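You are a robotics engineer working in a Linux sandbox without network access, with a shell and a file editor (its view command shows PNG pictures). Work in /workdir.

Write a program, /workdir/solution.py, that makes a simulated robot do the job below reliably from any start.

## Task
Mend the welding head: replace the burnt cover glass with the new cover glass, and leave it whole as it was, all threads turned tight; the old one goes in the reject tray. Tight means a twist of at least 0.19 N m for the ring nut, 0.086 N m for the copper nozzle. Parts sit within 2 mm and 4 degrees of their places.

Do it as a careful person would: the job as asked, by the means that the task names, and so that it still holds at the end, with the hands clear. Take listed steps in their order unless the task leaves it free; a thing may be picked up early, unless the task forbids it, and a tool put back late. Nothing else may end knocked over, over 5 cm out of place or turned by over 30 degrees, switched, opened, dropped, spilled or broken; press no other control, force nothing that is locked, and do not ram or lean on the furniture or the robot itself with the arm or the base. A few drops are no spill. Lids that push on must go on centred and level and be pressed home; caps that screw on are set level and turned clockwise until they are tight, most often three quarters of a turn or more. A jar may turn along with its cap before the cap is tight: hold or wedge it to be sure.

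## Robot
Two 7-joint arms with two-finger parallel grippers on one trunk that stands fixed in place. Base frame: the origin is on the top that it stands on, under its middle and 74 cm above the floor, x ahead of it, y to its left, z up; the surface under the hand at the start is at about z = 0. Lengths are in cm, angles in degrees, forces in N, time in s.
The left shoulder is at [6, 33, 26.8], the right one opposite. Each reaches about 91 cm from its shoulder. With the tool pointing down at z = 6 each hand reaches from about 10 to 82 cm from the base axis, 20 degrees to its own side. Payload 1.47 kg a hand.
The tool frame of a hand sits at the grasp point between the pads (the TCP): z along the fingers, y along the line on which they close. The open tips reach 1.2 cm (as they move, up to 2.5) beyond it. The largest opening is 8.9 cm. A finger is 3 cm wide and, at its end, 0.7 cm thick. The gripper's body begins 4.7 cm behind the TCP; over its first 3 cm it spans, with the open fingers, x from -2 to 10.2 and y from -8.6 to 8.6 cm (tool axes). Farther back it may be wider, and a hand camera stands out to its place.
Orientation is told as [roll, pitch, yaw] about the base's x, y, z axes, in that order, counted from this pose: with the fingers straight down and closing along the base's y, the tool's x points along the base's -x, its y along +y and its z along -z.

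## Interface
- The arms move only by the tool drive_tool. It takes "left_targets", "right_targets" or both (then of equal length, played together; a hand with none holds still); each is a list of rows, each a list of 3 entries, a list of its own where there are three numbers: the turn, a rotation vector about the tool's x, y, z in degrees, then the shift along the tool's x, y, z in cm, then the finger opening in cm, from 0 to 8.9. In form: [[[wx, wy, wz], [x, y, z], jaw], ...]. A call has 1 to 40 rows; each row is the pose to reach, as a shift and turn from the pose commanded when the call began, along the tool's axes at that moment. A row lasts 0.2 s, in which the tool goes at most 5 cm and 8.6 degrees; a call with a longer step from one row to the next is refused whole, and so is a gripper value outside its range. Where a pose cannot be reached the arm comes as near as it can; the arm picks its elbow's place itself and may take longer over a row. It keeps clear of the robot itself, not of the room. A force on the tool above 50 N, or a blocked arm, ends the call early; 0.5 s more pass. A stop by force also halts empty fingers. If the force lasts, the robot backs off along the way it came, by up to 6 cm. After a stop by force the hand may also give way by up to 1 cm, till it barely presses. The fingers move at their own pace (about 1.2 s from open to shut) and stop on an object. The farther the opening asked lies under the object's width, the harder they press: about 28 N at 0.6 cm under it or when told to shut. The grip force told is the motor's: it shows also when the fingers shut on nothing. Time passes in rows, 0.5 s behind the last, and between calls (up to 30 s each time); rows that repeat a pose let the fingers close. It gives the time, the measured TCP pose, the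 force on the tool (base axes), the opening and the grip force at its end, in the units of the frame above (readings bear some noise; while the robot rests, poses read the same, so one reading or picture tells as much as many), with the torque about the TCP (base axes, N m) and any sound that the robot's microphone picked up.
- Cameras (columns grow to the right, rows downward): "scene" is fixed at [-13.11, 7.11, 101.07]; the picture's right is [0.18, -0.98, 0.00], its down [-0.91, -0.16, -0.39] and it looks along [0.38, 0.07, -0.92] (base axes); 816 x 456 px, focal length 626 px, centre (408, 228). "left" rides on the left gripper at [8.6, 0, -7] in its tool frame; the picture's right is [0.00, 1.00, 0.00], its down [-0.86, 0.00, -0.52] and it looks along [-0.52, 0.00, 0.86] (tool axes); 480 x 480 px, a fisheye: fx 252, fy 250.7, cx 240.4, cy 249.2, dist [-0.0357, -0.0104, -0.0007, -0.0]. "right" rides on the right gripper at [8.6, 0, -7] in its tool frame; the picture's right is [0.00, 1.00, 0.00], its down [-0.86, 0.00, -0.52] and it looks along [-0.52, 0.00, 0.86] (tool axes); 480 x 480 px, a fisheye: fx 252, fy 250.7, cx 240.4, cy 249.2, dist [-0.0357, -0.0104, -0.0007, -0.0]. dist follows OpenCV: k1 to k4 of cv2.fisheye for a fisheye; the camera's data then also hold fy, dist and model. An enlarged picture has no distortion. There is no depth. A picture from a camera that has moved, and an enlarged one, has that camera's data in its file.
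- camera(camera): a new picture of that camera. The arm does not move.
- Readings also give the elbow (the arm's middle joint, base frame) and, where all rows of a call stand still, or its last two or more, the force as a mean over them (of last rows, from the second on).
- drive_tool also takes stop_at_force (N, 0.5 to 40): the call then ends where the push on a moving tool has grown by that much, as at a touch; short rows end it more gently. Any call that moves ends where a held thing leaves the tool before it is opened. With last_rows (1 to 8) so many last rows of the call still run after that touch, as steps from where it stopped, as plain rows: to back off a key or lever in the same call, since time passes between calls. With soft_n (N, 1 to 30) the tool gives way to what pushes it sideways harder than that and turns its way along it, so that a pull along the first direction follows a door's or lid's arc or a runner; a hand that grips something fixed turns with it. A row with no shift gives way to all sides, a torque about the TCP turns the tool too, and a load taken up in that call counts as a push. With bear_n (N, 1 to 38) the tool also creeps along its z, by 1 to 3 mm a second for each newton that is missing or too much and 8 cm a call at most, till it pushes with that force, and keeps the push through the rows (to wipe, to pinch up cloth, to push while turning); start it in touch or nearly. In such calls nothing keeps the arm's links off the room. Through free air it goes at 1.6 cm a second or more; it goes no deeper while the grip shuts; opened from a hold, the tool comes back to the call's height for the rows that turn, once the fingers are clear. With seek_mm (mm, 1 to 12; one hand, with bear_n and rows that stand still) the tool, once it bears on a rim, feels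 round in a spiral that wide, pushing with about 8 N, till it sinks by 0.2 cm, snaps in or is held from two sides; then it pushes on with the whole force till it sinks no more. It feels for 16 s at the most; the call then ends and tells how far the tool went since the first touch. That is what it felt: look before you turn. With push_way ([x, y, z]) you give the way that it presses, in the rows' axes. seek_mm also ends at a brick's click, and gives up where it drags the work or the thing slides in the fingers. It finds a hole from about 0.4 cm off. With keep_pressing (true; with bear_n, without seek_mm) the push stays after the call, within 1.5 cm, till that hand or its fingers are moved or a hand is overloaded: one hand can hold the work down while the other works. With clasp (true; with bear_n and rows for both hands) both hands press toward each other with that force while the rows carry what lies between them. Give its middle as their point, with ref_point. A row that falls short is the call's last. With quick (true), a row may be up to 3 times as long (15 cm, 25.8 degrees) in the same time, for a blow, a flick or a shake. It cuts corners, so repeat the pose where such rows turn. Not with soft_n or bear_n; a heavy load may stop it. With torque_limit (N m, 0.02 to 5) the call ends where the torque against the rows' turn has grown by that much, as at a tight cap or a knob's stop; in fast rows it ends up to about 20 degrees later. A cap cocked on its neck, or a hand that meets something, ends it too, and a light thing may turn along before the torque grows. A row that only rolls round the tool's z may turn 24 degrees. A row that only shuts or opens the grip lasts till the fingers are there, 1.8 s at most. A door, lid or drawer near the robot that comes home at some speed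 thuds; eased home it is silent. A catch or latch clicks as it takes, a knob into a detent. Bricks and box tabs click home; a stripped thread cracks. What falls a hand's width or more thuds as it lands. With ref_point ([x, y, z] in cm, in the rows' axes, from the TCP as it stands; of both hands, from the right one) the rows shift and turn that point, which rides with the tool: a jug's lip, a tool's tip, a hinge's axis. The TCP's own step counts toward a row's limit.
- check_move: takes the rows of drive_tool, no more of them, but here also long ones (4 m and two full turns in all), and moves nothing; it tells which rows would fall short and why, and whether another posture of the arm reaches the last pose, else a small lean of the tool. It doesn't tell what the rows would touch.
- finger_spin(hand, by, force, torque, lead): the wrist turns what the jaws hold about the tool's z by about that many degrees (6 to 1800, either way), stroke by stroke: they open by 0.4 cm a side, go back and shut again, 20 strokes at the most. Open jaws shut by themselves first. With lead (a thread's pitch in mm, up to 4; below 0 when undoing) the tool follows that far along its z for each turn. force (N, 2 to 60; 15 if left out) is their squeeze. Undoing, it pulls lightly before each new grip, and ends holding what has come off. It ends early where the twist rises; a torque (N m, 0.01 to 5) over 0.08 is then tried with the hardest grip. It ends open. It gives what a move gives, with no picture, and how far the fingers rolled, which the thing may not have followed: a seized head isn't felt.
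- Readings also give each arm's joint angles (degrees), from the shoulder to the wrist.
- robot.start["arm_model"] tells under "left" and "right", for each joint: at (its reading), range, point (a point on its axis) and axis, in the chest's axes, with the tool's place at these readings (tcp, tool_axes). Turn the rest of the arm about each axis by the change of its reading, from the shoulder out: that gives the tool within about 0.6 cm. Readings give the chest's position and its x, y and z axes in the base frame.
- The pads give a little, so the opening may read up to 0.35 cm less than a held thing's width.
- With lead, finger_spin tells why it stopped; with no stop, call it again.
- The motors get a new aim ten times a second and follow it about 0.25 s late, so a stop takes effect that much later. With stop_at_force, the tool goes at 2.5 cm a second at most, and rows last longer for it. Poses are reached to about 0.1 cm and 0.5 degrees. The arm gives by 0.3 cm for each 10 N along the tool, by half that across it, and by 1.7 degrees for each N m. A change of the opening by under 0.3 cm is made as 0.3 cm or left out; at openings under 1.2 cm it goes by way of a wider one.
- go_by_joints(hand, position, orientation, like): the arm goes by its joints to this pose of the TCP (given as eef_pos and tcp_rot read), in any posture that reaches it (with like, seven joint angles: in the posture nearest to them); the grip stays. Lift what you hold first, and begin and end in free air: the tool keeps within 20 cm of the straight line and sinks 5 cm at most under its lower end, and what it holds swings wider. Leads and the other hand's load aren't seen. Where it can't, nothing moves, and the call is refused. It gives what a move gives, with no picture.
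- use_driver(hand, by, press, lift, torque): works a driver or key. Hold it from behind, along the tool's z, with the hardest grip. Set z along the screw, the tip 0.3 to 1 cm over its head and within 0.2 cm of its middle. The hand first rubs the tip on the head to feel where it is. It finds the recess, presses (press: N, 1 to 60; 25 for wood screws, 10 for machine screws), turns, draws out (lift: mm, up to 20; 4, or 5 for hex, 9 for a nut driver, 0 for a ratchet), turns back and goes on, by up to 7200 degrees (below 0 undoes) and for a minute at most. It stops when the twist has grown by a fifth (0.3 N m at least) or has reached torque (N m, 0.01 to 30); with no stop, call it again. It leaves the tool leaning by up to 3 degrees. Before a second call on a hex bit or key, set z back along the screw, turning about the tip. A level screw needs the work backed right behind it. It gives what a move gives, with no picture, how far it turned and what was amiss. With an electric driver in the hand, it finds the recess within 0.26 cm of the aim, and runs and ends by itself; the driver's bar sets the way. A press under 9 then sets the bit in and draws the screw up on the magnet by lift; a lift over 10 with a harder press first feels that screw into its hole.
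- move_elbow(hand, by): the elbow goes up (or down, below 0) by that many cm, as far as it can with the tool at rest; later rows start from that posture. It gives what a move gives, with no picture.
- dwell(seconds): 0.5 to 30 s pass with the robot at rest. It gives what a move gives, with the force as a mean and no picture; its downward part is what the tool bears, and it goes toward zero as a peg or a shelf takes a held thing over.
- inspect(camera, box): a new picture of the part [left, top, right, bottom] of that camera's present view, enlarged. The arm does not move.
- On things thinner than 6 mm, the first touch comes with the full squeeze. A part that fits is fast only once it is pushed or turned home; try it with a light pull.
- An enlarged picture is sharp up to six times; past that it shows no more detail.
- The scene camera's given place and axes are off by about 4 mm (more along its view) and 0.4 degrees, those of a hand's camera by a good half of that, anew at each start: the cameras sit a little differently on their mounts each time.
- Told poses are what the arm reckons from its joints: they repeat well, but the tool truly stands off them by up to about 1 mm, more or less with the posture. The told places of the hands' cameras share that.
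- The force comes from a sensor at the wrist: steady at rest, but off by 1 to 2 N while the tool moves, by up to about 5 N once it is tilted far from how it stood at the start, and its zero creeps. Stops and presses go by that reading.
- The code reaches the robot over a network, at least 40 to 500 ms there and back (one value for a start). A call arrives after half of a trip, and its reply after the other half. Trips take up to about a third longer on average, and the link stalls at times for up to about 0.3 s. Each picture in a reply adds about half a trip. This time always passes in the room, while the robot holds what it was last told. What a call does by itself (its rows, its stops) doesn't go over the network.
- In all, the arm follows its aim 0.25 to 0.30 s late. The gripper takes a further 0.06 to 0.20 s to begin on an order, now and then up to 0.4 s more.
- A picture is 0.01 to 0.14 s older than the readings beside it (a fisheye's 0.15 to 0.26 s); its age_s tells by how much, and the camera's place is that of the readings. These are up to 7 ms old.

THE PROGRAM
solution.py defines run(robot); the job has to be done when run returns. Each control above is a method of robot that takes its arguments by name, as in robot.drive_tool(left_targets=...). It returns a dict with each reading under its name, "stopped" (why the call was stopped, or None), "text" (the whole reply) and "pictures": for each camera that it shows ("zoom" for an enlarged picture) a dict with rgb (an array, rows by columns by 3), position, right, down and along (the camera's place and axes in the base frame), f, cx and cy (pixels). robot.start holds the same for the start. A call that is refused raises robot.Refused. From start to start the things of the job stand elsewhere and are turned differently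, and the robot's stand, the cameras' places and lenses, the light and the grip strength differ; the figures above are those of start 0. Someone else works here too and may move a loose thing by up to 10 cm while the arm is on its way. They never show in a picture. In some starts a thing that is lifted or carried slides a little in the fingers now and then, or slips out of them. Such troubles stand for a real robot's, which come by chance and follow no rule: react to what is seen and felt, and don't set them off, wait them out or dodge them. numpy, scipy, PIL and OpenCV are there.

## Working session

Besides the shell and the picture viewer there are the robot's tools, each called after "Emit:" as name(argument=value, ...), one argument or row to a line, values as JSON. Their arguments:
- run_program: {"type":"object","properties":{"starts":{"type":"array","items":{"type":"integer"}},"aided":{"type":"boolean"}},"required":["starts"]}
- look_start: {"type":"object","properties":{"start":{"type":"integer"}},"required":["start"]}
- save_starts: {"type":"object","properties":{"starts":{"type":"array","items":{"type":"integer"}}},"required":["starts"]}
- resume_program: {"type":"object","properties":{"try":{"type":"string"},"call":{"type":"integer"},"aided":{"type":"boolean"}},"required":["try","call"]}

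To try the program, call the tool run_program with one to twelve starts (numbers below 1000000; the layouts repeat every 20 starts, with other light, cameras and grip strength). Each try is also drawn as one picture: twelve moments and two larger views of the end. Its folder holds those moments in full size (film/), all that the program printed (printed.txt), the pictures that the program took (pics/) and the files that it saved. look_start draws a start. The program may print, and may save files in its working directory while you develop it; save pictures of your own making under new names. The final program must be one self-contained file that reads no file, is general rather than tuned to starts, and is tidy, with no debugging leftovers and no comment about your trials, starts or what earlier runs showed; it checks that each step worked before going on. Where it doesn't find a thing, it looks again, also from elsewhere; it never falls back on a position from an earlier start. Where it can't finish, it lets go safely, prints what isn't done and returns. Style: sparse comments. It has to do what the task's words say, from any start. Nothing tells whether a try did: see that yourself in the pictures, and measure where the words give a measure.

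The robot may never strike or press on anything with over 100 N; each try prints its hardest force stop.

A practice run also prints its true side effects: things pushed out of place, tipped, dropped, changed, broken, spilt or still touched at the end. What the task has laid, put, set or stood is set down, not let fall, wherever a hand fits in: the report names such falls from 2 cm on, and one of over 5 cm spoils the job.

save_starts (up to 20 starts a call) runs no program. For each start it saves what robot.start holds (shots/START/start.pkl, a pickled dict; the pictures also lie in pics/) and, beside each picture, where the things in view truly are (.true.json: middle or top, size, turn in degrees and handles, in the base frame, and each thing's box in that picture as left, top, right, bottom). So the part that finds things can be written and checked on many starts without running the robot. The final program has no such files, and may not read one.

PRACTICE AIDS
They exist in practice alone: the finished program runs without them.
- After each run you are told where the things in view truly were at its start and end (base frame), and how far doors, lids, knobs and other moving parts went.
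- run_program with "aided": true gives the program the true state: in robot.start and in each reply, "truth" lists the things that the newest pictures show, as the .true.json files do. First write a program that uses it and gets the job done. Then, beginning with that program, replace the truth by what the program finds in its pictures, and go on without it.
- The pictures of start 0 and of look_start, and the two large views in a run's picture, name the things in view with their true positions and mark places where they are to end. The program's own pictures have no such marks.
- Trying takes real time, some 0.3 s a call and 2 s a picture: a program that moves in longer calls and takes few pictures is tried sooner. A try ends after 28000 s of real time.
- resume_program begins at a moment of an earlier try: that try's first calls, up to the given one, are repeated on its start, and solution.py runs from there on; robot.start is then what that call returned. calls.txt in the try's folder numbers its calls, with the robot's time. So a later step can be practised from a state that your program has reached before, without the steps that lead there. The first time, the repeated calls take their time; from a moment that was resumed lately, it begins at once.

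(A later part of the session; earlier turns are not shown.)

```bash
cd /workdir; sed -n 420,800p dev/main.py
```

```text
        def gaps(u):
            points = part.points(foot + at(u[6:], 0))
            return np.concatenate([Camera(view.picture, u[:6] * spread).gaps(points, match.outline)
                                   for view, match in sightings] + [0.12 * u[:6]])

        u = least_squares(gaps, np.zeros(8)).x
        self.mount = u[:6] * spread
        return foot + at(u[6:], 0)


# ---------------------------------------------------------------- bench

def grid(xs, ys, z):
    return np.stack(np.meshgrid(xs, ys, [float(z)], indexing="ij"), -1)[:, :, 0]


def column(centre, radius, top):
    return at(centre, top) + np.concatenate([ROUND[::3] * radius, ROUND[::9] * radius / 2])


def block(centre, xs, ys, top):
    return at(centre, 0) + grid(*(np.linspace(a, b, int((b - a) / 1.2) + 2) for a, b in (xs, ys)), top).reshape(-1, 3)


class Bench:
    """What stands about, as points that carry the height of the thing's top."""

    GRID = grid(np.arange(-5, 70), np.arange(-40, 55), 0)

    def __init__(self):
        self.head = self.tray = self.tray_axes = None
        self.places = {}
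        self.things = {
            "mast": np.concatenate([column((0, 0), 5, 5), block((0, 0), (-12, 7.4), (-3.2, 3.2), 10.6)]
                                   + [column((x, 0), 1.9, 100) for x in (0, -3, -6)]),
            "arms": np.concatenate([column(centre, 5.7, 40) for centre in SHOULDER.values()])}

    def add_part(self, part, foot, axis=UP):
        self.places[part] = foot
        ends = [foot + axis * along for along in (-part.stand, (part.height - part.stand) / 2, part.height)]
        bulge = part.width / 2 * np.hypot(*axis[:2])
        ends = ends[-1:] if bulge < 0.3 else ends
        self.things[part.name] = np.concatenate([column(end, part.width / 2, end[2] + bulge) for end in ends])

    def add_head(self, nozzle):
        self.head = nozzle
        for part in (BURNT, GAS, SEAL, NOSE):
            self.add_part(part, at(nozzle, part.home))
        self.things["head"] = np.concatenate([
            block(nozzle, (-5.6, 9.7), (-7.4, 7.4), PLATE), block(nozzle, (-4.2, 4.6), (-4.9, 4.9), BODY),
            block(nozzle, (4.6, 12), (-1.8, 1.8), 4.9), block(nozzle, (-2, 2), (-6.5, -4.9), 3.6),
            column(nozzle, 2.1, 8.5)])
        self.things["wall"] = grid([nozzle[0] + 42], np.arange(-60, 60, 3), 100).reshape(-1, 3)

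    def add_leaflet(self, view):
        """The leaflet is pale, stands beyond the head and leans back from its front edge."""
        light = view.rgb[..., 1]
        pale = (abs(view.tints[0] + 0.02) < 0.06) & (light > 0.9 * np.median(light[view.tints[0] > 0.08]))
        mask = (view.sample(pale, self.GRID) > 0.5) & (self.GRID[..., 0] > self.things["head"][:, 0].max() - 2)
        mask = ndimage.binary_opening(ndimage.binary_closing(mask, np.ones((3, 3))), np.ones((2, 7)))
        depth = np.cumsum(np.maximum.accumulate(mask, axis=0), axis=0)
        points = (self.GRID + np.minimum(2 * depth, 27)[..., None] * UP)[::2, ::2].reshape(-1, 3)
        self.things["leaflet"] = points[points[:, 2] > 0]

    def add_tray(self, view):
        """Fit the tray's rectangle over yellow and off the bare table; False if it is not in view."""
        points = grid(np.arange(-10, 65, 0.4), np.arange(-45, 50, 0.4), 2.0)
        score = view.sample((view.tints[2] > 0.2) & (view.tints[1] < 0.2), points) - view.bare(points)
        around, fits = grid(*[np.linspace(-7.2, 7.2, 37)] * 2, 0), []
        for angle in range(0, 180, 6):
            inside = (abs(around @ turn(UP * angle)) <= (5.6, 4.6, 0)).all(-1)
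            cover = cv2.filter2D(score, -1, inside / inside.sum())
            fits.append((cover.max(), angle, cover.argmax()))
        cover, angle, index = max(fits)
        if cover < 0.55:
            return False
        self.tray, self.tray_axes = at(points.reshape(-1, 3)[index], TRAY_FLOOR), turn(UP * angle)
        rim = block((0, 0), (-5.6, 5.6), (-4.6, 4.6), 2.5)
        self.things["tray"] = rim[(abs(rim[:, :2]) > (5.5, 4.5)).any(1)] @ self.tray_axes.T + at(self.tray, 0)
        return True

    def floor(self, point):
        """The height of the top under this point."""
        x, y, _ = point - self.head
        if -4.2 < x < 4.6 and abs(y) < 4.9:
            return BODY
        if -5.6 < x < 9.7 and abs(y) < 7.4:
            return PLATE
        in_tray = self.tray is not None and (abs((point - self.tray) @ self.tray_axes)[:2] < (5.6, 4.6)).all()
        return TRAY_FLOOR if in_tray else TABLE

    def skyline(self):
        """The height over which the hand is clear of the work."""
        return max(10.6, self.places[NOSE][2] + NOSE.height) if NOSE.name in self.things else 10.6

    def distance(self, name, point):
        return np.hypot(*(self.things[name] - point).T[:2]).min(initial=np.inf)

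    def hides(self, spot, eye):
        """Whether the leaflet or the wall stands between the eye and the spot."""
        gaps = np.linspace(eye, spot, 60)[:, None] - np.concatenate([self.things["leaflet"], self.things["wall"]])
        return ((np.hypot(gaps[..., 0], gaps[..., 1]) < 1.7) & (gaps[..., 2] < 1)).any()

    def clearance(self, pose, jaw, hang, spare=0.0):
        """The gap round the hand, leaving out what is within spare of its axis."""
        tops = np.concatenate(list(self.things.values()))
        levels = (0, 3, 7, 12, 18) if np.linalg.norm(pose.lean) > 12 else (18,)
        points = np.concatenate([np.minimum(tops, (np.inf, np.inf, pose.p[2] + level)) for level in levels])
        x, y, z = ((points - pose.p) @ pose.axes @ DOWN).T
        side = jaw / 2
        # The load, the fingers, the gripper's body and its camera.
        boxes = [(0, side, side, -hang),
                 (0, FINGER, side + 0.8, -TIP), (0, FINGER, side + 1.6, -1), (0, 1.9, side + 4.2, 1.8),
                 (0, 3.8, 6.5, 4.7), (4, 3, 2.5, 11), (-6.3, 4.3, 2.5, 4.7), (-5, 2, 1.5, 1.5)]
        gaps = np.min([np.max([abs(x - middle) - long, abs(y) - wide, bottom - z, z - 34], axis=0)
                       for middle, long, wide, bottom in boxes], axis=0)
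        return gaps[np.hypot(x, y) >= spare].min()

    def free_spots(self, view):
        """Places on the bare table with room for the hand, best first."""
        room = ndimage.distance_transform_edt(view.bare(self.GRID) > 0.5)
        spots = []
        for spot, free in zip(self.GRID[::2, ::2].reshape(-1, 3), room[::2, ::2].ravel()):
            if free >= 4 and 14 < spot[0] < 48 and -30 < spot[1] < self.head[1] and apart(spot, SHOULDER["right"]) > 21:
                crowding = sum(max(0, (5 if name in ("head", "tray") else 12) - self.distance(name, spot)) ** 2
                               for name in self.things)
                spots.append((crowding + 4 * max(0, 6 - free) + apart(spot, self.head) + 0.5 * spot[1], spot))
        return best_first(spots)


# ---------------------------------------------------------------- the job

class Repair:
    LOOKOUTS = [Pose(point, 0) for point in ((25, 0, 36), (28, -16, 36), (27, 16, 36), (38, -6, 38), (20, -8, 26))]
    LOOKOUTS += [Pose((20, -12, 30), -180), Pose((20, 12, 30), -180)]
    HUBS = [(x, y) for x in (17, 22, 28) for y in (-16, -6, 4, 14)]

    def __init__(self, robot):
        self.robot = robot
        self.arm = Arm(robot, "right")
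        self.eye = Eye(robot, self.arm)
        self.bench = Bench()
        self.overview = self.stroke = None
        self.held, self.fallen = (), set()
        self.engaged, self.bumps = NUT_THREAD, 0

    # ---- getting about

    @property
    def hang(self):
        """How far the fingertips or their load reach below the TCP."""
        return TIP if not self.held else 7.6 if NOSE in self.held else 3.5

    def plan(self, goal, *then):
        """A clear route to the goal from which the arm also reaches the poses after it."""
        start = self.arm.aim
        rise, drop = (pose.at_height(max(self.bench.skyline() + self.hang + 1.8, pose.p[2])) for pose in (start, goal))
        if apart(start.p, MAST) < 12:
            # The mast leans over its foot.
            rise = rise.shifted(3 * unit(at(start.p[:2] - MAST, 0)))
        routes = [[goal]]
        if apart(start.p, goal.p) > 2 or abs(start.yaw - goal.yaw) > 5:
            hubs = [at(hub, max(rise.p[2], drop.p[2])) for hub in self.HUBS]
            routes = [[rise, drop, goal]]
            routes += [[rise, Pose(hub, start.yaw), Pose(hub, goal.yaw), drop, goal] for hub in hubs]
        rated = []
        for route in routes:
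            gaps = [self.bench.clearance(pose, self.arm.opening, self.hang if self.held else 0)
                    for pose in (start, *path([start, *route], 2.5, 20, 20))]
            # The hand may start among things, but must not run into any.
            if not any(before > -1 >= after for before, after in zip(gaps, gaps[1:])):
                rated.append((sum(1 + 30 * max(0, 1.5 - gap) + max(0, 3 - gap) for gap in gaps), route))
        return next((route for route in best_first(rated)[:4] if self.arm.reaches(*route, *then)), None)

    def travel(self, goal, *then):
        if self.arm.is_contorted():
            self.rise(30)
            if self.arm.pos[2] > 25:
                self.arm.repose(self.LOOKOUTS[1].p, [50, -20, 0, 110, 0, 90, -130])
        start, route = self.arm.aim, self.plan(goal, *then)
        # A search may lead over unknown ground, so the hand then feels its way.
        care = {"stop_at_force": 12} if self.bumps or self.fallen and not self.held else {}
        arrived = route is not None and self.arm.move(*route, rest=1, **care)
        self.check_grip()
        if arrived:
            self.arm.true_up(goal)
        elif route and self.arm.stopped:
            self.bumps += 1
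            self.arm.retrace(start, *route)
        return arrived

    def yaws(self, point, step=15):
        """The yaws that the wrist allows over the point."""
        outward = bearing(point[:2] - SHOULDER["right"])
        return [yaw for yaw in range(-300, 120, step) if outward - 350 < yaw < outward - 10]

    def hover(self, point, low, high, shun=()):
        """Go over the point, turned so that the hand fits when it comes down to the height low."""
        def cost(yaw):
            gap = self.bench.clearance(Pose(at(point, low), yaw), self.arm.opening + 0.8, 0, spare=2.8)
            habit = 250 * sum(abs(yaw - other) < 50 for other in shun) - 20 * (abs(yaw - self.arm.aim.yaw) < 5)
            return 400 * max(0, 0.8 - gap) + 60 * max(0, 2 - gap) + abs(yaw) + habit

        yaws = sorted(self.yaws(point), key=cost)[:10]
        # Close to a shoulder or the mast, the arm only gets down with its fingers leaning toward it.
        post = min([*SHOULDER.values(), MAST], key=lambda centre: apart(point, centre))
        inward = heading(bearing(point[:2] - post) + 90)
        bumps = self.bumps
        for lean, yaw in product((0, 5, 10, 15) if apart(point, post) < 21 else (0,), yaws):
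            poses = (Pose(at(point, z), yaw, lean * inward) for z in np.arange(high, 30))
            pose = next((pose for pose in poses if self.bench.clearance(pose, self.arm.opening, 0) > 0.5), None)
            if pose and self.bumps < bumps + 2 and self.travel(pose, pose.at_height(low - 0.5)):
                return
        raise OutOfReach(f"the hand cannot get to {np.round(point[:2])}")

    def over(self, point, z):
        """The hand as it is turned now, with its pads over the point."""
        aim = self.arm.aim
        return Pose(at(point - 2.2 * aim.axes[:, 2], z), aim.yaw, aim.lean)

    def rise(self, z):
        self.arm.move(self.arm.aim.at_height(max(z, self.arm.aim.p[2])), step=2.5, rest=1)
        self.arm.raise_elbow()

    # ---- finding things

    def views(self):
        """Wide pictures, from where the hand is and then from other places."""
        yield self.eye.wide()
        for lookout in self.LOOKOUTS:
            if self.travel(lookout):
                yield self.eye.wide()

    def look_over(self):
        self.travel(self.LOOKOUTS[0])
        self.overview = self.eye.wide()

    def is_bare(self, spot):
        return self.eye.wide().bare(np.concatenate([spot + ROUND * radius for radius in (1, 2, 3)])).mean() > 0.9

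    def standing(self, view, part):
        """Where the part may stand by a close view, in the head or on some top; likeliest first."""
        bench, found = self.bench, []
        # A ring that has dropped may be perched on its spigot, off the middle of the part under it.
        perches = (0, part.stand) if part.spigot and part in self.fallen else (0,)
        for perch in perches:
            found += [match for match in view.matches(part, part.home + perch)
                      if perch / 2 <= apart(match.foot, bench.head) < 1 + perch]
        unders = [0] + [GAS.height + perch for perch in perches if part is SEAL]
        for floor, under in product(FLOORS, unders):
            found += [match for match in view.matches(part, floor + under + part.stand)
                      if bench.floor(match.foot) == floor and apart(match.foot, bench.head) > 2.5]
        return [match.foot for match in sorted(found, key=lambda match: match.misfit) if match.misfit < 0.08]

    def traces(self, view, part):
        """Where a wide view shows something of the part's size and colour, however it lies; likeliest first."""
        bench = self.bench
        known = np.array([bench.head + PLUG] + [place + UP * other.height / 2 for other, place in bench.places.items()
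                                                if other is not part and other.name in bench.things])

        def solid(z):
            return [patch.middle for patch in view.patches(part, z)
                    if 1.9 < patch.length < 4.6 and patch.area > 0.28 * patch.length ** 2]

        spots = [spot for spot in solid(part.home + part.height / 2) if apart(spot, bench.head) < 1.5]
        for floor in FLOORS:
            level = floor + (5.3 if part is NOSE else 1.1)
            spots += [spot for spot in solid(level) if abs(bench.floor(spot) - floor) < 0.5]
        spots = [spot for spot in spots if apart(spot, (22, 0)) < 50 and not bench.hides(spot, view.eye)
                 and all(apart(other, spot) > 1.6 for other in view.on_level(view.project(known), spot[2]))]
        return sorted(spots, key=lambda spot: apart(spot, bench.places.get(part, bench.head)))

    def examine(self, part, spot):
        """Look at the spot from several sides; gives the foot and axis of the part if it is there."""
        views, feet, yaws = [], [], []
        while len(yaws) < (6 if views else 2):
            high = 21 if part is NOSE else spot[2] + 7.5
            self.hover(spot, high - 2, high, yaws)
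            yaws.append(self.arm.aim.yaw)
            view = self.eye.close(spot, 4.5)
            places, patch = self.standing(view, part), view.patch_at(part, spot, 1)
            for foot, other in [*product(places[:1], [at(self.bench.head, part.home)]), *product(places, feet)]:
                if np.linalg.norm(foot - other) < 0.18:
                    return foot, UP
            feet += places
            if patch:
                spot = patch.middle
                for other in views:
                    misfit, foot, axis = fit_anyhow(part, [other, view], spot, self.bench.floor(spot))
                    if misfit < (0.07 if part is NOSE else 0.09):
                        return foot, axis
                views.append(view)

    def locate(self, part):
        """Search the bench for the part; gives its foot and its axis."""
        tried = []
        for view in self.views():
            for spot in self.traces(view, part)[:8]:
                if all(np.linalg.norm(spot - other) > 2 for other in tried):
                    tried.append(spot)
                    with suppress(OutOfReach):
                        found = self.examine(part, spot)
                        if found:
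                            self.bench.add_part(part, *found)
                            return found
        raise Trouble(f"the {part.name} is not to be found")

    def close_in(self, part):
        """Hover over the part and measure where its foot is, looking for it if it has gone."""
        def hover(place, shun=()):
            low = place[2] + part.grip - (GAS.height if part is SEAL and self.on_gas(place) else 0)
            self.hover(place, low, place[2] + part.height + (4.6 if part is NOSE else 6.5), shun)

        yaws = []
        while part not in self.fallen and len(yaws) < 2:
            place = self.bench.places[part]
            hover(place, yaws)
            for foot in self.standing(self.eye.close(place + UP * part.height / 2), part)[:1]:
                self.bench.add_part(part, foot)
                if np.linalg.norm(foot - place) < 1.2:
                    return foot
            yaws.append(self.arm.aim.yaw)
        foot = self.stand_up(part)
        hover(foot)
        return foot

    def on_gas(self, seal):
        under = GAS.home if apart(seal, self.bench.head) < 1.5 else self.bench.floor(seal) + GAS.stand
        return abs(seal[2] - under - GAS.height) < 0.3

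    def find_tray(self):
        if not any(self.bench.add_tray(view) for view in self.views()):
            raise Trouble("the reject tray is not to be seen")

    def find_glass(self):
        for view in self.views():
            for spot in self.traces(view, GLASS):
                return self.bench.add_part(GLASS, at(spot, self.bench.floor(spot)))
        raise Trouble("the new glass is not to be seen")

    def find_head(self):
        for view in self.views():
            # The leaflet beyond the head has pictures of the nozzle.
            seen = [match.foot for match in view.matches(NOSE, NOSE.home)
                    if match.misfit < 0.22 and view.shows_shield(match.foot)]
            if seen:
                self.bench.add_head(min(seen, key=lambda foot: foot[0]))
                self.bench.add_leaflet(view)
                if self.sight_head():
                    return
        raise Trouble("the welding head is not to be seen")

    def sight_head(self):
        """See the nozzle from several sides, which also tells how the camera sits on the hand."""
        head, seen = self.bench.head, []
        for height, yaw in ((27, -30), (21.5, -30), (21.5, 55), (27, 55), (24, 10), (24, -70)):
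            if self.travel(Pose(at(head + (0.5, -2.5, 0), height), yaw)):
                view = self.eye.close(head + UP * NOSE.height / 2)
                seen += [(view, match) for match in view.matches(NOSE, NOSE.home)[:1] if match.misfit < 0.08]
            if len(seen) == 3:
                self.bench.add_head(self.eye.calibrate(NOSE, seen))
                return True
        return False

    def survey(self):
        Arm(self.robot, "left").park()
        self.arm.move(self.LOOKOUTS[0].at_height(self.arm.aim.p[2]), rest=1)
        self.find_head()
        self.look_over()
        self.find_tray()
        self.find_glass()

    # ---- the ring nut

    def nut_pose(self, yaw, z=NUT_GRIP):
        return Pose(at(self.bench.head, z), yaw)

    def find_stroke(self):
        """The widest run of yaws (first, middle, last) through which the open hand can turn round the nut."""
        stroke = (0, 0, 0)
```

```bash
cd /workdir; sed -n 800,1191p dev/main.py
```

```text
        stroke = (0, 0, 0)
        for middle in (0, -200, 55, -120):
            route = self.plan(self.nut_pose(middle, 21.5), self.nut_pose(middle))
            ends = [middle, middle]
            for side, step, most in ((0, -11.25, 102), (1, 11.25, 57)) if route else ():
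                while abs(ends[side] + step - middle) < most:
                    pose = self.nut_pose(ends[side] + step)
                    if self.bench.clearance(pose, NUT_JAW, 0, spare=2.8) < 0.5:
                        break
                    if not self.arm.reaches(*route, self.nut_pose(middle), pose):
                        break
                    ends[side] += step
            stroke = max(stroke, (ends[0], middle, ends[1]), key=np.ptp)
            if np.ptp(stroke) >= 78:
                break
        if np.ptp(stroke) < 20:
            raise Trouble("there is no room to turn the ring nut")
        return stroke

    def go_over_nut(self, z):
        self.stroke = self.stroke or self.find_stroke()
        if not self.travel(self.nut_pose(self.stroke[1], z), self.nut_pose(self.stroke[1])):
            raise Mishap("the hand did not get to the head")

    def nut_height(self):
        return NUT_LOOSE - NUT_PITCH * np.clip(self.engaged, 0, NUT_THREAD) / 360

    def regrip_nut(self, yaw):
        self.release(NUT_JAW)
        self.arm.true_up(self.nut_pose(self.arm.aim.yaw, self.arm.aim.p[2]))
        self.arm.move(self.nut_pose(self.arm.aim.yaw, self.nut_height()), self.nut_pose(yaw, self.nut_height()))
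        self.squeeze(NOSE)

    def screw(self, yaw, **options):
        """Turn the gripped nut to this yaw, following its thread; False if the turn ended early."""
        start = self.arm.aim
        end = self.nut_pose(yaw, start.p[2] + NUT_PITCH * (yaw - start.yaw) / 360)
        count = max(1, int(np.ceil(abs(yaw - start.yaw) / 22.6)))
        free = self.arm.play([start.toward(end, (i + 1) / count) for i in range(count)], **options)
        self.engaged -= self.arm.aim.yaw - start.yaw
        return free

    def undo_nut(self):
        """Unscrew the ring nut and lift the nose off by it."""
        self.arm.set_jaw(NUT_JAW)
        self.go_over_nut(21.5)
        first, middle, last = self.stroke
        self.arm.move(self.nut_pose(middle, 17.5), step=2.5)
        if not self.arm.move(self.nut_pose(middle, self.nut_height()), step=0.5, stop_at_force=8):
            raise Mishap("the hand met something on its way to the ring nut")
        while self.engaged > -NUT_THREAD:
            self.regrip_nut(first)
            if not self.screw(last) and self.arm.aim.yaw < first + 10:
                raise Mishap("the ring nut does not turn")
            if self.engaged < 0 and self.arm.move(self.arm.aim.shifted(UP * 0.8), step=0.1, stop_at_force=6):
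                self.engaged = 0
                self.arm.move(self.nut_pose(middle, self.arm.aim.p[2]))
                return self.lift((NOSE,), 20.5)
        raise Trouble("the ring nut does not come off")

    def tighten_nut(self):
        first, middle, last = self.stroke
        self.held = ()
        while self.screw(first, torque_limit=0.15) or not self.arm.stopped:
            if self.engaged > NUT_THREAD + 720 or self.arm.aim.yaw > last - 5:
                self.engaged = 0
                raise Mishap("the ring nut does not catch its thread")
            self.regrip_nut(last)
        if self.engaged < NUT_THREAD - 280:
            raise Mishap("the ring nut jams on its thread")
        self.engaged = NUT_THREAD
        self.release(NUT_JAW)
        zero = self.arm.twist
        self.regrip_nut(self.arm.aim.yaw + 22.5 * max(0, (last - self.arm.aim.yaw) // 22.5))
        most, turned = 0.0, True
        for _ in range(60):
            if not turned or self.arm.aim.yaw - 3 < first:
                self.regrip_nut(last)
            turned = self.screw(self.arm.aim.yaw - 3)
            most = max(most, self.arm.twist - zero)
            if most > NUT_TWIST:
                break
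        self.release(NUT_JAW)
        self.arm.move(self.nut_pose(middle))
        self.rise(21.5)
        if most < 0.22:
            raise Trouble("the ring nut does not get tight")

    # ---- carrying

    def holds(self):
        return self.arm.opening > self.arm.jaw + 0.2

    def lose(self, parts):
        self.fallen.update(parts)
        self.bench.places.update({part: at(self.arm.pos, 0) for part in parts})
        raise Mishap(f"the {parts[0].name} slipped out of the fingers")

    def check_grip(self):
        if self.held and not self.holds():
            self.lose(self.held)

    def squeeze(self, part, width=None):
        width = width or part.width
        self.arm.set_jaw(width - 0.65)
        if not width - 0.4 < self.arm.opening < width + 0.3:
            self.arm.set_jaw(width + 1.2)
            raise Mishap(f"the {part.name} is not between the fingers")

    def release(self, jaw=None):
        self.arm.set_jaw(jaw or self.held[0].width + 1.2)
        self.held = ()

    def lift(self, pile, z):
        self.held = pile
        self.fallen -= set(pile)
        for part in pile:
            self.bench.things.pop(part.name, None)
        self.rise(z)
        self.check_grip()

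    def pick(self, pile, foot):
        """Take the pile of parts from under the hovering hand."""
        base, high = pile[0], self.arm.aim.p[2]
        grip = self.over(self.bench.head if apart(foot, self.bench.head) < 0.22 else foot, foot[2] + base.grip)
        self.arm.move(grip.at_height(high), grip.at_height(min(high, grip.p[2] + 3.5)), step=2.5)
        if not self.arm.move(grip, step=0.5, stop_at_force=6):
            raise Mishap(f"the hand met something on its way to the {base.name}")
        self.squeeze(base)
        self.lift(pile, high)

    def in_hand(self):
        """How far the load has shifted in the fingers."""
        base, top = self.held[0], self.held[-1]
        under = sum(part.height for part in self.held[:-1])
        foot = self.arm.pos + UP * (under - base.grip - (NOSE_SAG if base is NOSE else 0))
        spread = (0.1, 0.1, 0.6) + ((0.7, 0.7) if base is NOSE else (3, 3))
        view = self.eye.close(foot + UP * top.height / 2)
        wall = foot - UP * under / 2 + base.width / 2 * ROUND[ROUND @ self.arm.axes[:, 0] > 0.75]
        if base is not top and view.sample(base.colour(*view.tints), wall).mean() < 0.15:
            self.held = (top,)
            self.lose((base,))
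        found = view.matches(top, foot[2], spread, foot)
        if not found or found[0].misfit > 0.045:
            return np.zeros(3)
        shift = found[0].foot - foot + under * (UP - turn(found[0].lean) @ UP)
        if np.linalg.norm(found[0].lean) > 5 or base is NOSE and np.hypot(*shift[:2]) > 0.3:
            raise Mishap(f"the {base.name} sits askew in the fingers")
        closing = self.arm.axes[:, 1]
        return shift * UP if base is NOSE else shift - closing * (shift @ closing)

    def touch_down(self, goal, depth):
        """Lower the load onto what is under it, at most depth below the goal; gives how far above that it bears."""
        self.arm.move(goal.at_height(self.arm.aim.p[2]), rest=1)
        if self.arm.move(goal.at_height(min(goal.p[2] + 1.3, self.arm.aim.p[2])), step=1.5, stop_at_force=6):
            self.arm.move(goal.shifted(-UP * depth), step=0.2, stop_at_force=4)
        self.check_grip()
        return self.arm.pos[2] - goal.p[2]

    def insert(self, z):
        """Put the load home in the head, with the TCP at the height z."""
        goal = self.over(self.bench.head, z).shifted(-self.in_hand())
        gap = self.touch_down(goal, 0.7)
        if 0.3 < gap < 3:
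            self.arm.seek(4)
            gap = self.arm.pos[2] - goal.p[2]
        # A glass that is in the mouth of its seat slides home as it is let go.
        if not -0.5 < gap < (0.75 if GLASS in self.held else 0.35):
            raise Mishap(f"the {self.held[0].name} does not go home")

    def leave(self, foot, within):
        """Let go of the pile that stands with its foot here, and see that it does."""
        pile = self.held
        self.release()
        for part in pile:
            self.bench.places[part] = foot
            foot = foot + UP * part.height
        self.confirm(pile[-1], within)

    def confirm(self, part, within):
        place = self.bench.places[part]
        self.rise(place[2] + part.height + 4.6)
        if np.linalg.norm(self.close_in(part) - place) > within:
            raise Mishap(f"the {part.name} is not where it was put")

    def set_down(self, foot):
        base = self.held[0]
        if self.touch_down(self.over(foot, foot[2] + base.grip), 1.2) > 1.0:
            raise Mishap(f"something is in the way of the {base.name}")
        self.leave(foot, 0.8)

    def lay_aside(self):
        base = self.held[0]
        for _ in range(3):
            for _ in range(4):
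                for spot in self.bench.free_spots(self.overview)[:1]:
                    with suppress(OutOfReach):
                        self.hover(spot, base.stand + base.grip, 21 if base is NOSE else 13)
                        if self.is_bare(spot):
                            return self.set_down(at(spot, base.stand))
                    self.bench.things[f"something at {spot}"] = column(spot, 2, 2.5)
            self.look_over()
        raise Trouble(f"there is no room to put the {base.name} down")

    def discard(self):
        for _ in range(4):
            tray = self.bench.tray
            self.hover(tray, TRAY_FLOOR + BURNT.grip, 15)
            self.find_tray()
            if apart(self.bench.tray, self.arm.pos) < 1.5:
                return self.set_down(self.bench.tray)
        raise Trouble("the reject tray does not stay in place")

    def check_tray(self):
        """The burnt glass or the tray may have been moved meanwhile."""
        self.arm.set_jaw(BURNT.width + 1.2)
        self.look_over()
        self.find_tray()
        seen = any(self.bench.floor(spot) == TRAY_FLOOR for spot in self.traces(self.overview, BURNT))
        if not seen and self.bench.floor(self.close_in(BURNT)) != TRAY_FLOOR:
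            self.bring((BURNT,), self.discard)

    def fit(self):
        base = self.held[0]
        low = base.home + base.grip
        self.hover(self.bench.head, low, low + 3.2)
        self.insert(low)
        self.leave(at(self.bench.head, base.home), 0.22)

    def close_head(self):
        self.go_over_nut(20)
        self.insert(NUT_LOOSE)
        self.bench.add_part(NOSE, self.bench.head)
        self.tighten_nut()
        self.confirm(NOSE, 0.3)

    # ---- fallen parts

    def holds_on(self, part, foot, axis):
        """Ways to grip a fallen part, best first: the pose, the width, and the swing and pitch to set it down with.

        A pitch of the hand stands it up or, if it is upside down, lays it on its side. Where that does not fit,
        it is only carried into the open. It is always laid with its top to the camera's side of the unswung hand.
        """
        middle = foot + axis * (NUT_WAIST if part is NOSE else part.height / 2)
        floor, holds = self.bench.floor(middle), []
        for yaw, pitch, top in product(self.yaws(middle, 5), (PITCHES[0], 0), (axis, -axis)[:2 - (part.stand > 0)]):
            axes = pitched(middle, yaw, pitch).axes
            across, tilt = top @ axes[:, 1], np.degrees(np.arctan2(-top @ heading(yaw), top[2]))
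            if abs(across) < 0.12:
                ends = [(abs(rest), 180 * (rest < 0), wrapped(pitch + tilt - rest)) for rest in (0, 90, -90, tilt)]
                rest, swing, end = min((rest, swing, end) for rest, swing, end in ends
                                       if PITCHES[0] - 4 < end < (30 if swing else PITCHES[1] + 4))
                width = part.width
            elif abs(across) > 0.97 and pitch == 0 and part is not NOSE:
                rest, swing, end, width = 90, 90 * np.sign(across), 0, part.height + part.stand
            else:
                continue
            # The part sits toward the corner of the pads that is lowest when it has least room under it.
            aside = 0 if pitch == 0 else 0.5 if abs(top[2]) > 0.7 else -0.9
            corner = -TIP * axes[2, 2] + FINGER * abs(axes[2, 0])
            z = max(middle[2] + 1.3, floor + 0.15 + corner, (foot + axis * part.height)[2] - 4.3)
            side = middle - aside * axes[:, 0]
            pose = pitched(side + axes[:, 2] * (z - side[2]) / axes[2, 2], yaw, pitch)
            gap = min(self.bench.clearance(pose, width + 1.2, -TIP), 1.5)
            holds.append((rest + 300 * max(0, 0.2 - gap) - 10 * gap + 30 * abs(across), (pose, width, swing, end)))
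        return best_first(holds)

    def take_fallen(self, part, foot, axis):
        """Pick the part up; gives the swing and pitch to set it down with."""
        self.bench.things.pop(part.name)
        for pose, width, swing, pitch in self.holds_on(part, foot, axis)[:40]:
            high = pose.at_height(pose.p[2] + 7)
            self.arm.set_jaw(width + (2.6 if part is NOSE else 1.2))
            if self.travel(high, pose):
                self.arm.move(pose.shifted(UP * 3), step=1.5, stop_at_force=6)
                if not self.arm.move(pose, step=0.2, stop_at_force=4):
                    self.arm.move(self.arm.aim.shifted(UP * 0.3), rest=1)
                if self.arm.pos[2] > pose.p[2] + 1.2:
                    self.rise(high.p[2])
                    self.arm.move(Pose(self.arm.aim.p, high.yaw))
                    continue
                self.squeeze(part, width)
                self.lift((part,), high.p[2])
                self.arm.move(Pose(high.p, high.yaw))
                return swing, pitch
        raise Trouble(f"the {part.name} lies out of reach")

    def set_down_turned(self, swing, pitch):
        """Set the load down where the hand has room to pitch, both ways if that can be had."""
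        jaw = self.held[0].width + 1.2
        spots = self.bench.free_spots(self.overview) + [at(self.arm.pos, 0)]
        places = [(spot, yaw) for spot in spots for yaw in self.yaws(spot, 20)]
        for (angles, room), (spot, yaw) in product([(PITCHES, 1.5), (PITCHES, 0.6), ((), 0.6)], places):
            turns = [pitched(at(spot, 3), yaw, angle) for angle in angles]
            swung = min(self.yaws(spot, 5), key=lambda other: abs(wrapped(other - yaw - swing)))
            goal = pitched(at(spot, 6 if NOSE in self.held else 4), swung, pitch)
            if all(self.bench.clearance(pose, jaw, self.hang) > room for pose in [goal, *turns]) \
                    and self.travel(Pose(at(spot, 14), swung), goal.at_height(14), goal.at_height(2.3), *turns):
                self.touch_down(goal, goal.p[2] - 1.8)
                self.bench.places[self.held[0]] = spot
                self.release(self.arm.jaw + 1.85)
                self.rise(14)
                return self.arm.move(Pose(self.arm.aim.p, swung))
        raise Trouble(f"there is no room to turn the {self.held[0].name} over")

    def stand_up(self, part):
        """Find the part, wherever and however it lies, and get it to stand upright."""
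        self.fallen.add(part)
        for _ in range(7):
            self.arm.set_jaw(part.width + 1.2)
            foot, axis = self.locate(part)
            # A glass has no upside, and a ring that lies on another part hides the spigot that would tell.
            if axis[2] < -0.5 and (part.stand == 0 or foot[2] > self.bench.floor(foot) + 2.2):
                foot, axis = foot + axis * part.height, -axis
            if axis[2] > 0.99:
                self.bench.add_part(part, foot)
                return foot
            self.look_over()
            try:
                self.set_down_turned(*self.take_fallen(part, foot, axis))
            except Mishap as mishap:
                print("Trying again:", mishap)
                self.back_off(part)
        raise Trouble(f"the {part.name} cannot be stood up")

    # ---- the whole job

    def bring(self, pile, put):
        """Take the pile from wherever it stands and put it; start over if that goes wrong."""
        base, top = pile[0], pile[-1]
        for _ in range(6):
            try:
                if self.held:
                    self.lay_aside()
                self.arm.set_jaw(base.width + 1.2)
                foot = self.close_in(top)
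                if base is NOSE and apart(foot, self.bench.head) < 1:
                    self.undo_nut()
                elif base is top or self.on_gas(foot):
                    self.pick(pile, foot - UP * sum(part.height for part in pile[:-1]))
                else:
                    if apart(foot, self.bench.head) < 4 or foot[2] > self.bench.floor(foot) + top.stand + 0.4:
                        self.bring((top,), self.lay_aside)
                    for part in pile if put == self.fit else (base,):
                        self.bring((part,), put)
                    return
                return put()
            except Mishap as mishap:
                print("Trying again:", mishap)
                self.back_off(base)
        raise Trouble(f"the {base.name} could not be put in its place")

    def back_off(self, part):
        if not (self.held and self.holds()):
            self.release(max(self.arm.jaw, part.width + 1.2))
        self.rise(self.bench.skyline() + self.hang + 1.8)

    def let_go(self):
        """Put down whatever is held, on a free spot if there is one, and draw clear."""
        try:
            if self.held:
                self.back_off(self.held[0])
            if self.held:
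                self.lay_aside()
        except (Trouble, self.robot.Refused):
            if self.held:
                self.arm.move(self.arm.aim.at_height(2), step=0.3, stop_at_force=4)
        self.release(min(self.arm.opening + 1.2, 8.9))
        self.rise(30)

    def run(self):
        steps = [("find the head, the tray and the new glass", self.survey),
                 ("take the nose off", lambda: self.bring((NOSE,), self.lay_aside)),
                 ("take the rings out", lambda: self.bring((GAS, SEAL), self.lay_aside)),
                 ("put the burnt glass in the tray", lambda: self.bring((BURNT,), self.discard)),
                 ("fit the new glass", lambda: self.bring((GLASS,), self.fit)),
                 ("put the rings back", lambda: self.bring((GAS, SEAL), self.fit)),
                 ("screw the nose on tight", lambda: self.bring((NOSE,), self.close_head)),
                 ("see that the burnt glass is still in the tray", self.check_tray)]
        for index, (_, step) in enumerate(steps):
            try:
                step()
            except (Trouble, self.robot.Refused) as trouble:
                print(f"Stopped: {trouble}. Not done: " + "; ".join(name for name, _ in steps[index:]))
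                return self.let_go()
        self.rise(30)
        print("The cover glass is replaced and the ring nut is tight.")


def run(robot):
    Repair(robot).run()
```

```bash
cd /workdir; cp dev/main.py solution.py; for s in 43 50 55; do echo == $s; wc -l runs/057_start$s/log.txt; grep -c noplan runs/057_start$s/log.txt; tail -25 runs/057_start$s/log.txt | cut -c1-200; done; ls runs/057_start58; tail -5 runs/057_start58/log.txt
```

```text
== 43
635 runs/057_start43/log.txt
1
> hover ([22.98  0.41  1.1 ], 6.60, 8.60, ())
    [330] t=715.7 n=3 p=[23.03, 0.39, 8.61] rpy=[0.3, 0.0, 29.9] F=[0.1, -0.4, -0.6] T=0.0 o=4.2 g=0.1 J=[62, -4, 1, 148, 1, 36, -148] 
    [331] inspect 
      standing new glass ([23.07  0.46  0.  ])
> hover ([22.9   0.37  1.1 ], 6.60, 8.60, (30.00))
    [333] t=726.2 n=20 p=[22.87, 0.33, 8.57] rpy=[0.0, -0.2, -90.1] F=[-0.2, -0.3, -0.6] T=0.0 o=4.2 g=0.1 J=[47, -4, 16, 148, 2, 36, -28] 
    [334] inspect 
      standing new glass ([23.11  0.5   0.  ])
< examine  = ([23.11  0.5   0.  ], [0. 0. 1.])
< locate  = ([23.11  0.5   0.  ], [0. 0. 1.])
< stand_up  = [23.11  0.5   0.  ]
> hover ([23.11  0.5   0.  ], 3.42, 8.10, ())
    [336] t=736.8 n=20 p=[23.09, 0.44, 8.12] rpy=[0.2, 0.0, 29.8] F=[0.1, -0.5, -0.7] T=0.0 o=4.2 g=0.0 J=[58, -3, 5, 148, 1, 35, -148] 
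< close_in  = [23.11  0.5   0.  ]
> pick ((new glass), [23.11  0.5   0.  ])
    [337] t=737.9 n=1 p=[23.12, 0.46, 6.87] rpy=[0.2, 0.0, 29.9] F=[0.1, -0.4, -0.7] T=0.0 o=4.2 g=0.1 J=[58, -1, 5, 148, 0, 33, -147] 
    [338] t=740.0 n=7 p=[23.11, 0.54, 4.88] rpy=[0.3, 0.0, 29.9] F=[-0.2, -0.4, 0.6] T=0.0 o=4.2 g=0.3 J=[58, 3, 5, 148, 0, 29, -147] stopped in row 6 (right hand): the force on the tool changed by as
PRINT Trying again: the hand met something on its way to the new glass
> back_off (new glass)
    [339] t=742.1 n=6 p=[23.13, 0.41, 14.91] rpy=[0.3, -0.1, 29.9] F=[0.0, -0.5, -0.7] T=0.0 o=4.2 g=0.1 J=[58, -12, 5, 144, 2, 48, -148] 
PRINT Stopped: the new glass could not be put in its place. Not done: fit the new glass; put the rings back; screw the nose on tight; see that the burnt glass is still in the tray
> let_go ()
    [340] t=743.7 n=1 p=[23.13, 0.41, 14.89] rpy=[0.2, 0.0, 29.9] F=[0.0, -0.2, -0.8] T=0.0 o=5.4 g=0.1 J=[58, -12, 5, 144, 2, 48, -148] 
    [341] t=746.2 n=8 p=[23.12, 0.46, 29.99] rpy=[0.3, -0.1, 29.9] F=[0.3, -0.1, -0.6] T=0.0 o=5.4 g=0.0 J=[57, -20, 5, 125, 2, 75, -149] 
PRINT t 746.2 calls 341
== 50
283 runs/057_start50/log.txt
1
    [154] camera 
> traces (view, gas ring)
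< traces  = ()
    [156] t=338.6 n=8 p=[37.99, -5.99, 37.93] rpy=[0.1, -0.2, 0.0] F=[-0.1, 0.8, -0.3] T=0.01 o=4.15 g=0.0 J=[51, -11, -10, 104, -2, 87, -138] 
    [157] camera 
> traces (view, gas ring)
< traces  = ()
    [159] t=349.8 n=7 p=[20.08, -7.97, 25.93] rpy=[0.1, -0.2, 0.0] F=[0.1, 0.7, -0.5] T=0.0 o=4.15 g=0.1 J=[60, -38, 1, 145, 0, 73, -120] 
    [160] camera 
> traces (view, gas ring)
< traces  = ()
    [162] t=356.6 n=22 p=[20.04, -11.75, 29.73] rpy=[0.3, 0.1, -172.5] F=[0.5, 0.9, -0.3] T=0.01 o=4.15 g=0.1 J=[14, -53, 27, 141, 21, 88, 24] 
    [163] t=358.0 n=2 p=[20.0, -11.92, 29.97] rpy=[0.2, 0.3, -180.0] F=[0.1, 0.8, -0.4] T=0.0 o=4.15 g=0.2 J=[12, -54, 28, 141, 22, 89, 30] 
    [164] camera 
> traces (view, gas ring)
< traces  = ()
    [166] t=370.0 n=7 p=[20.06, 12.05, 29.88] rpy=[0.2, 0.3, -179.9] F=[0.1, 0.8, -0.4] T=0.01 o=4.15 g=0.1 J=[-17, -16, 81, 106, 16, 77, 60] 
    [167] camera 
> traces (view, gas ring)
< traces  = ()
PRINT Stopped: the gas ring is not to be found. Not done: take the rings out; put the burnt glass in the tray; fit the new glass; put the rings back; screw the nose on tight; see that the burnt glass 
> let_go ()
    [168] t=372.3 n=1 p=[20.07, 12.05, 29.88] rpy=[0.2, 0.3, -179.9] F=[0.0, 1.0, -0.4] T=0.01 o=5.37 g=0.1 J=[-17, -16, 81, 106, 16, 77, 60] 
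    [169] t=373.7 n=2 p=[20.07, 12.05, 29.88] rpy=[0.2, 0.3, -179.9] F=[0.2, 0.8, -0.3] T=0.01 o=5.37 g=0.1 J=[-17, -16, 81, 106, 16, 77, 60] 
PRINT t 373.7 calls 169
== 55
382 runs/057_start55/log.txt
11
    [215] t=267.8 n=6 p=[22.1, -18.53, 13.02] rpy=[-0.2, 0.0, 0.0] F=[-0.1, 0.4, 0.4] T=0.0 o=4.16 g=0.0 J=[45, -50, -4, 172, -4, 57, -135] 
    [216] inspect 
      standing new glass ()
    [218] t=281.8 n=10 p=[38.06, -6.04, 37.96] rpy=[-0.2, 0.0, 0.0] F=[-0.3, 0.4, 0.0] T=0.0 o=4.16 g=0.0 J=[47, -11, -6, 103, -1, 87, -139] 
    [219] camera 
> traces (view, new glass)
< traces  = ([ 6.82 -2.94  1.5 ], [ 6.61 -2.91  1.1 ])
    [221] t=291.6 n=7 p=[20.01, -8.03, 26.0] rpy=[-0.2, 0.0, 0.0] F=[0.2, 0.3, 0.3] T=0.0 o=4.16 g=0.1 J=[53, -38, 6, 145, 4, 74, -123] 
    [222] camera 
> traces (view, new glass)
< traces  = ([ 6.03 -3.03  1.5 ], [ 6.03 -2.97  1.5 ], [ 5.96 -2.97  1.1 ], [ 5.96 -2.97  1.5 ], [ 5.96 -2.97  1.5 ], [ 5.96 -2.91  1.1 ], [ 5.88 -2.91  1.1 ], [ 5.88 -2.91  1.1 ])
    [224] t=296.8 n=22 p=[20.03, -11.82, 29.87] rpy=[0.1, 0.3, -172.4] F=[-0.2, 0.7, 0.4] T=0.0 o=4.16 g=0.1 J=[7, -57, 31, 141, 25, 91, 18] 
    [225] t=297.7 n=2 p=[20.06, -12.03, 30.02] rpy=[0.2, 0.0, -179.8] F=[-0.2, 0.6, 0.6] T=0.0 o=4.16 g=0.0 J=[5, -57, 32, 140, 26, 92, 24] 
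    [226] camera 
> traces (view, new glass)
< traces  = ([ 7.38 -3.33  1.5 ], [ 7.15 -3.23  1.1 ], [ 6.8  -3.09  1.5 ], [ 6.8  -3.01  1.5 ], [ 6.7  -3.08  1.5 ], [ 6.55 -2.99  1.1 ], [ 6.55 -2.9   1.1 ], [ 6.45 -2.98  1.1 ])
    [228] t=308.3 n=7 p=[20.0, 12.0, 30.05] rpy=[0.2, 0.0, -179.7] F=[-0.2, 0.4, 0.6] T=0.0 o=4.16 g=0.0 J=[-24, -31, 79, 105, 30, 83, 49] 
    [229] camera 
> traces (view, new glass)
< traces  = ([ 7.16 -2.31  1.5 ], [ 6.93 -2.47  1.1 ], [ 6.56 -2.7   1.5 ], [ 6.56 -2.7   1.5 ], [ 6.56 -2.6   1.5 ], [ 6.32 -2.86  1.1 ], [ 6.32 -2.86  1.1 ], [ 6.31 -2.77  1.1 ])
PRINT Stopped: the new glass is not to be found. Not done: fit the new glass; put the rings back; screw the nose on tight; see that the burnt glass is still in the tray
> let_go ()
    [230] t=309.6 n=1 p=[20.0, 11.99, 30.05] rpy=[0.2, 0.0, -179.7] F=[0.1, 0.2, 0.6] T=0.0 o=5.36 g=0.1 J=[-24, -31, 79, 105, 30, 83, 49] 
    [231] t=310.6 n=2 p=[20.0, 11.99, 30.05] rpy=[0.2, 0.0, -179.7] F=[0.0, 0.2, 0.5] T=0.0 o=5.36 g=0.0 J=[-24, -31, 79, 105, 30, 83, 49] 
PRINT t 310.6 calls 231
log.txt
pics
printed.txt
shots.pkl
solution.py
    [166] t=260.9 n=7 p=[3.45, -7.98, 3.5] rpy=[-0.1, 0.0, 75.1] F=[0.5, 0.4, 0.2] T=0.0 o=4.24 g=0.0 J=[116, -18, -26, 172, -19, 25, -147] 
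    [167] t=263.1 n=1 p=[3.45, -8.0, 3.48] rpy=[-0.1, 0.0, 75.1] F=[0.4, 0.3, 0.5] T=0.0 o=2.96 g=21.3 J=[116, -18, -26, 172, -19, 25, -147] 
    [168] t=264.6 n=3 p=[3.48, -8.0, 8.16] rpy=[-0.1, 0.0, 75.1] F=[0.3, 0.8, 0.3] T=-0.01 o=2.96 g=21.4 J=[114, -31, -23, 170, -18, 40, -146] 
        * new cover glass [3.5, -7.9, 5.5] tilt 0 yaw -82.0
DROP new glass 47.40400649898101 [ 3.48 -8.    8.16]
```

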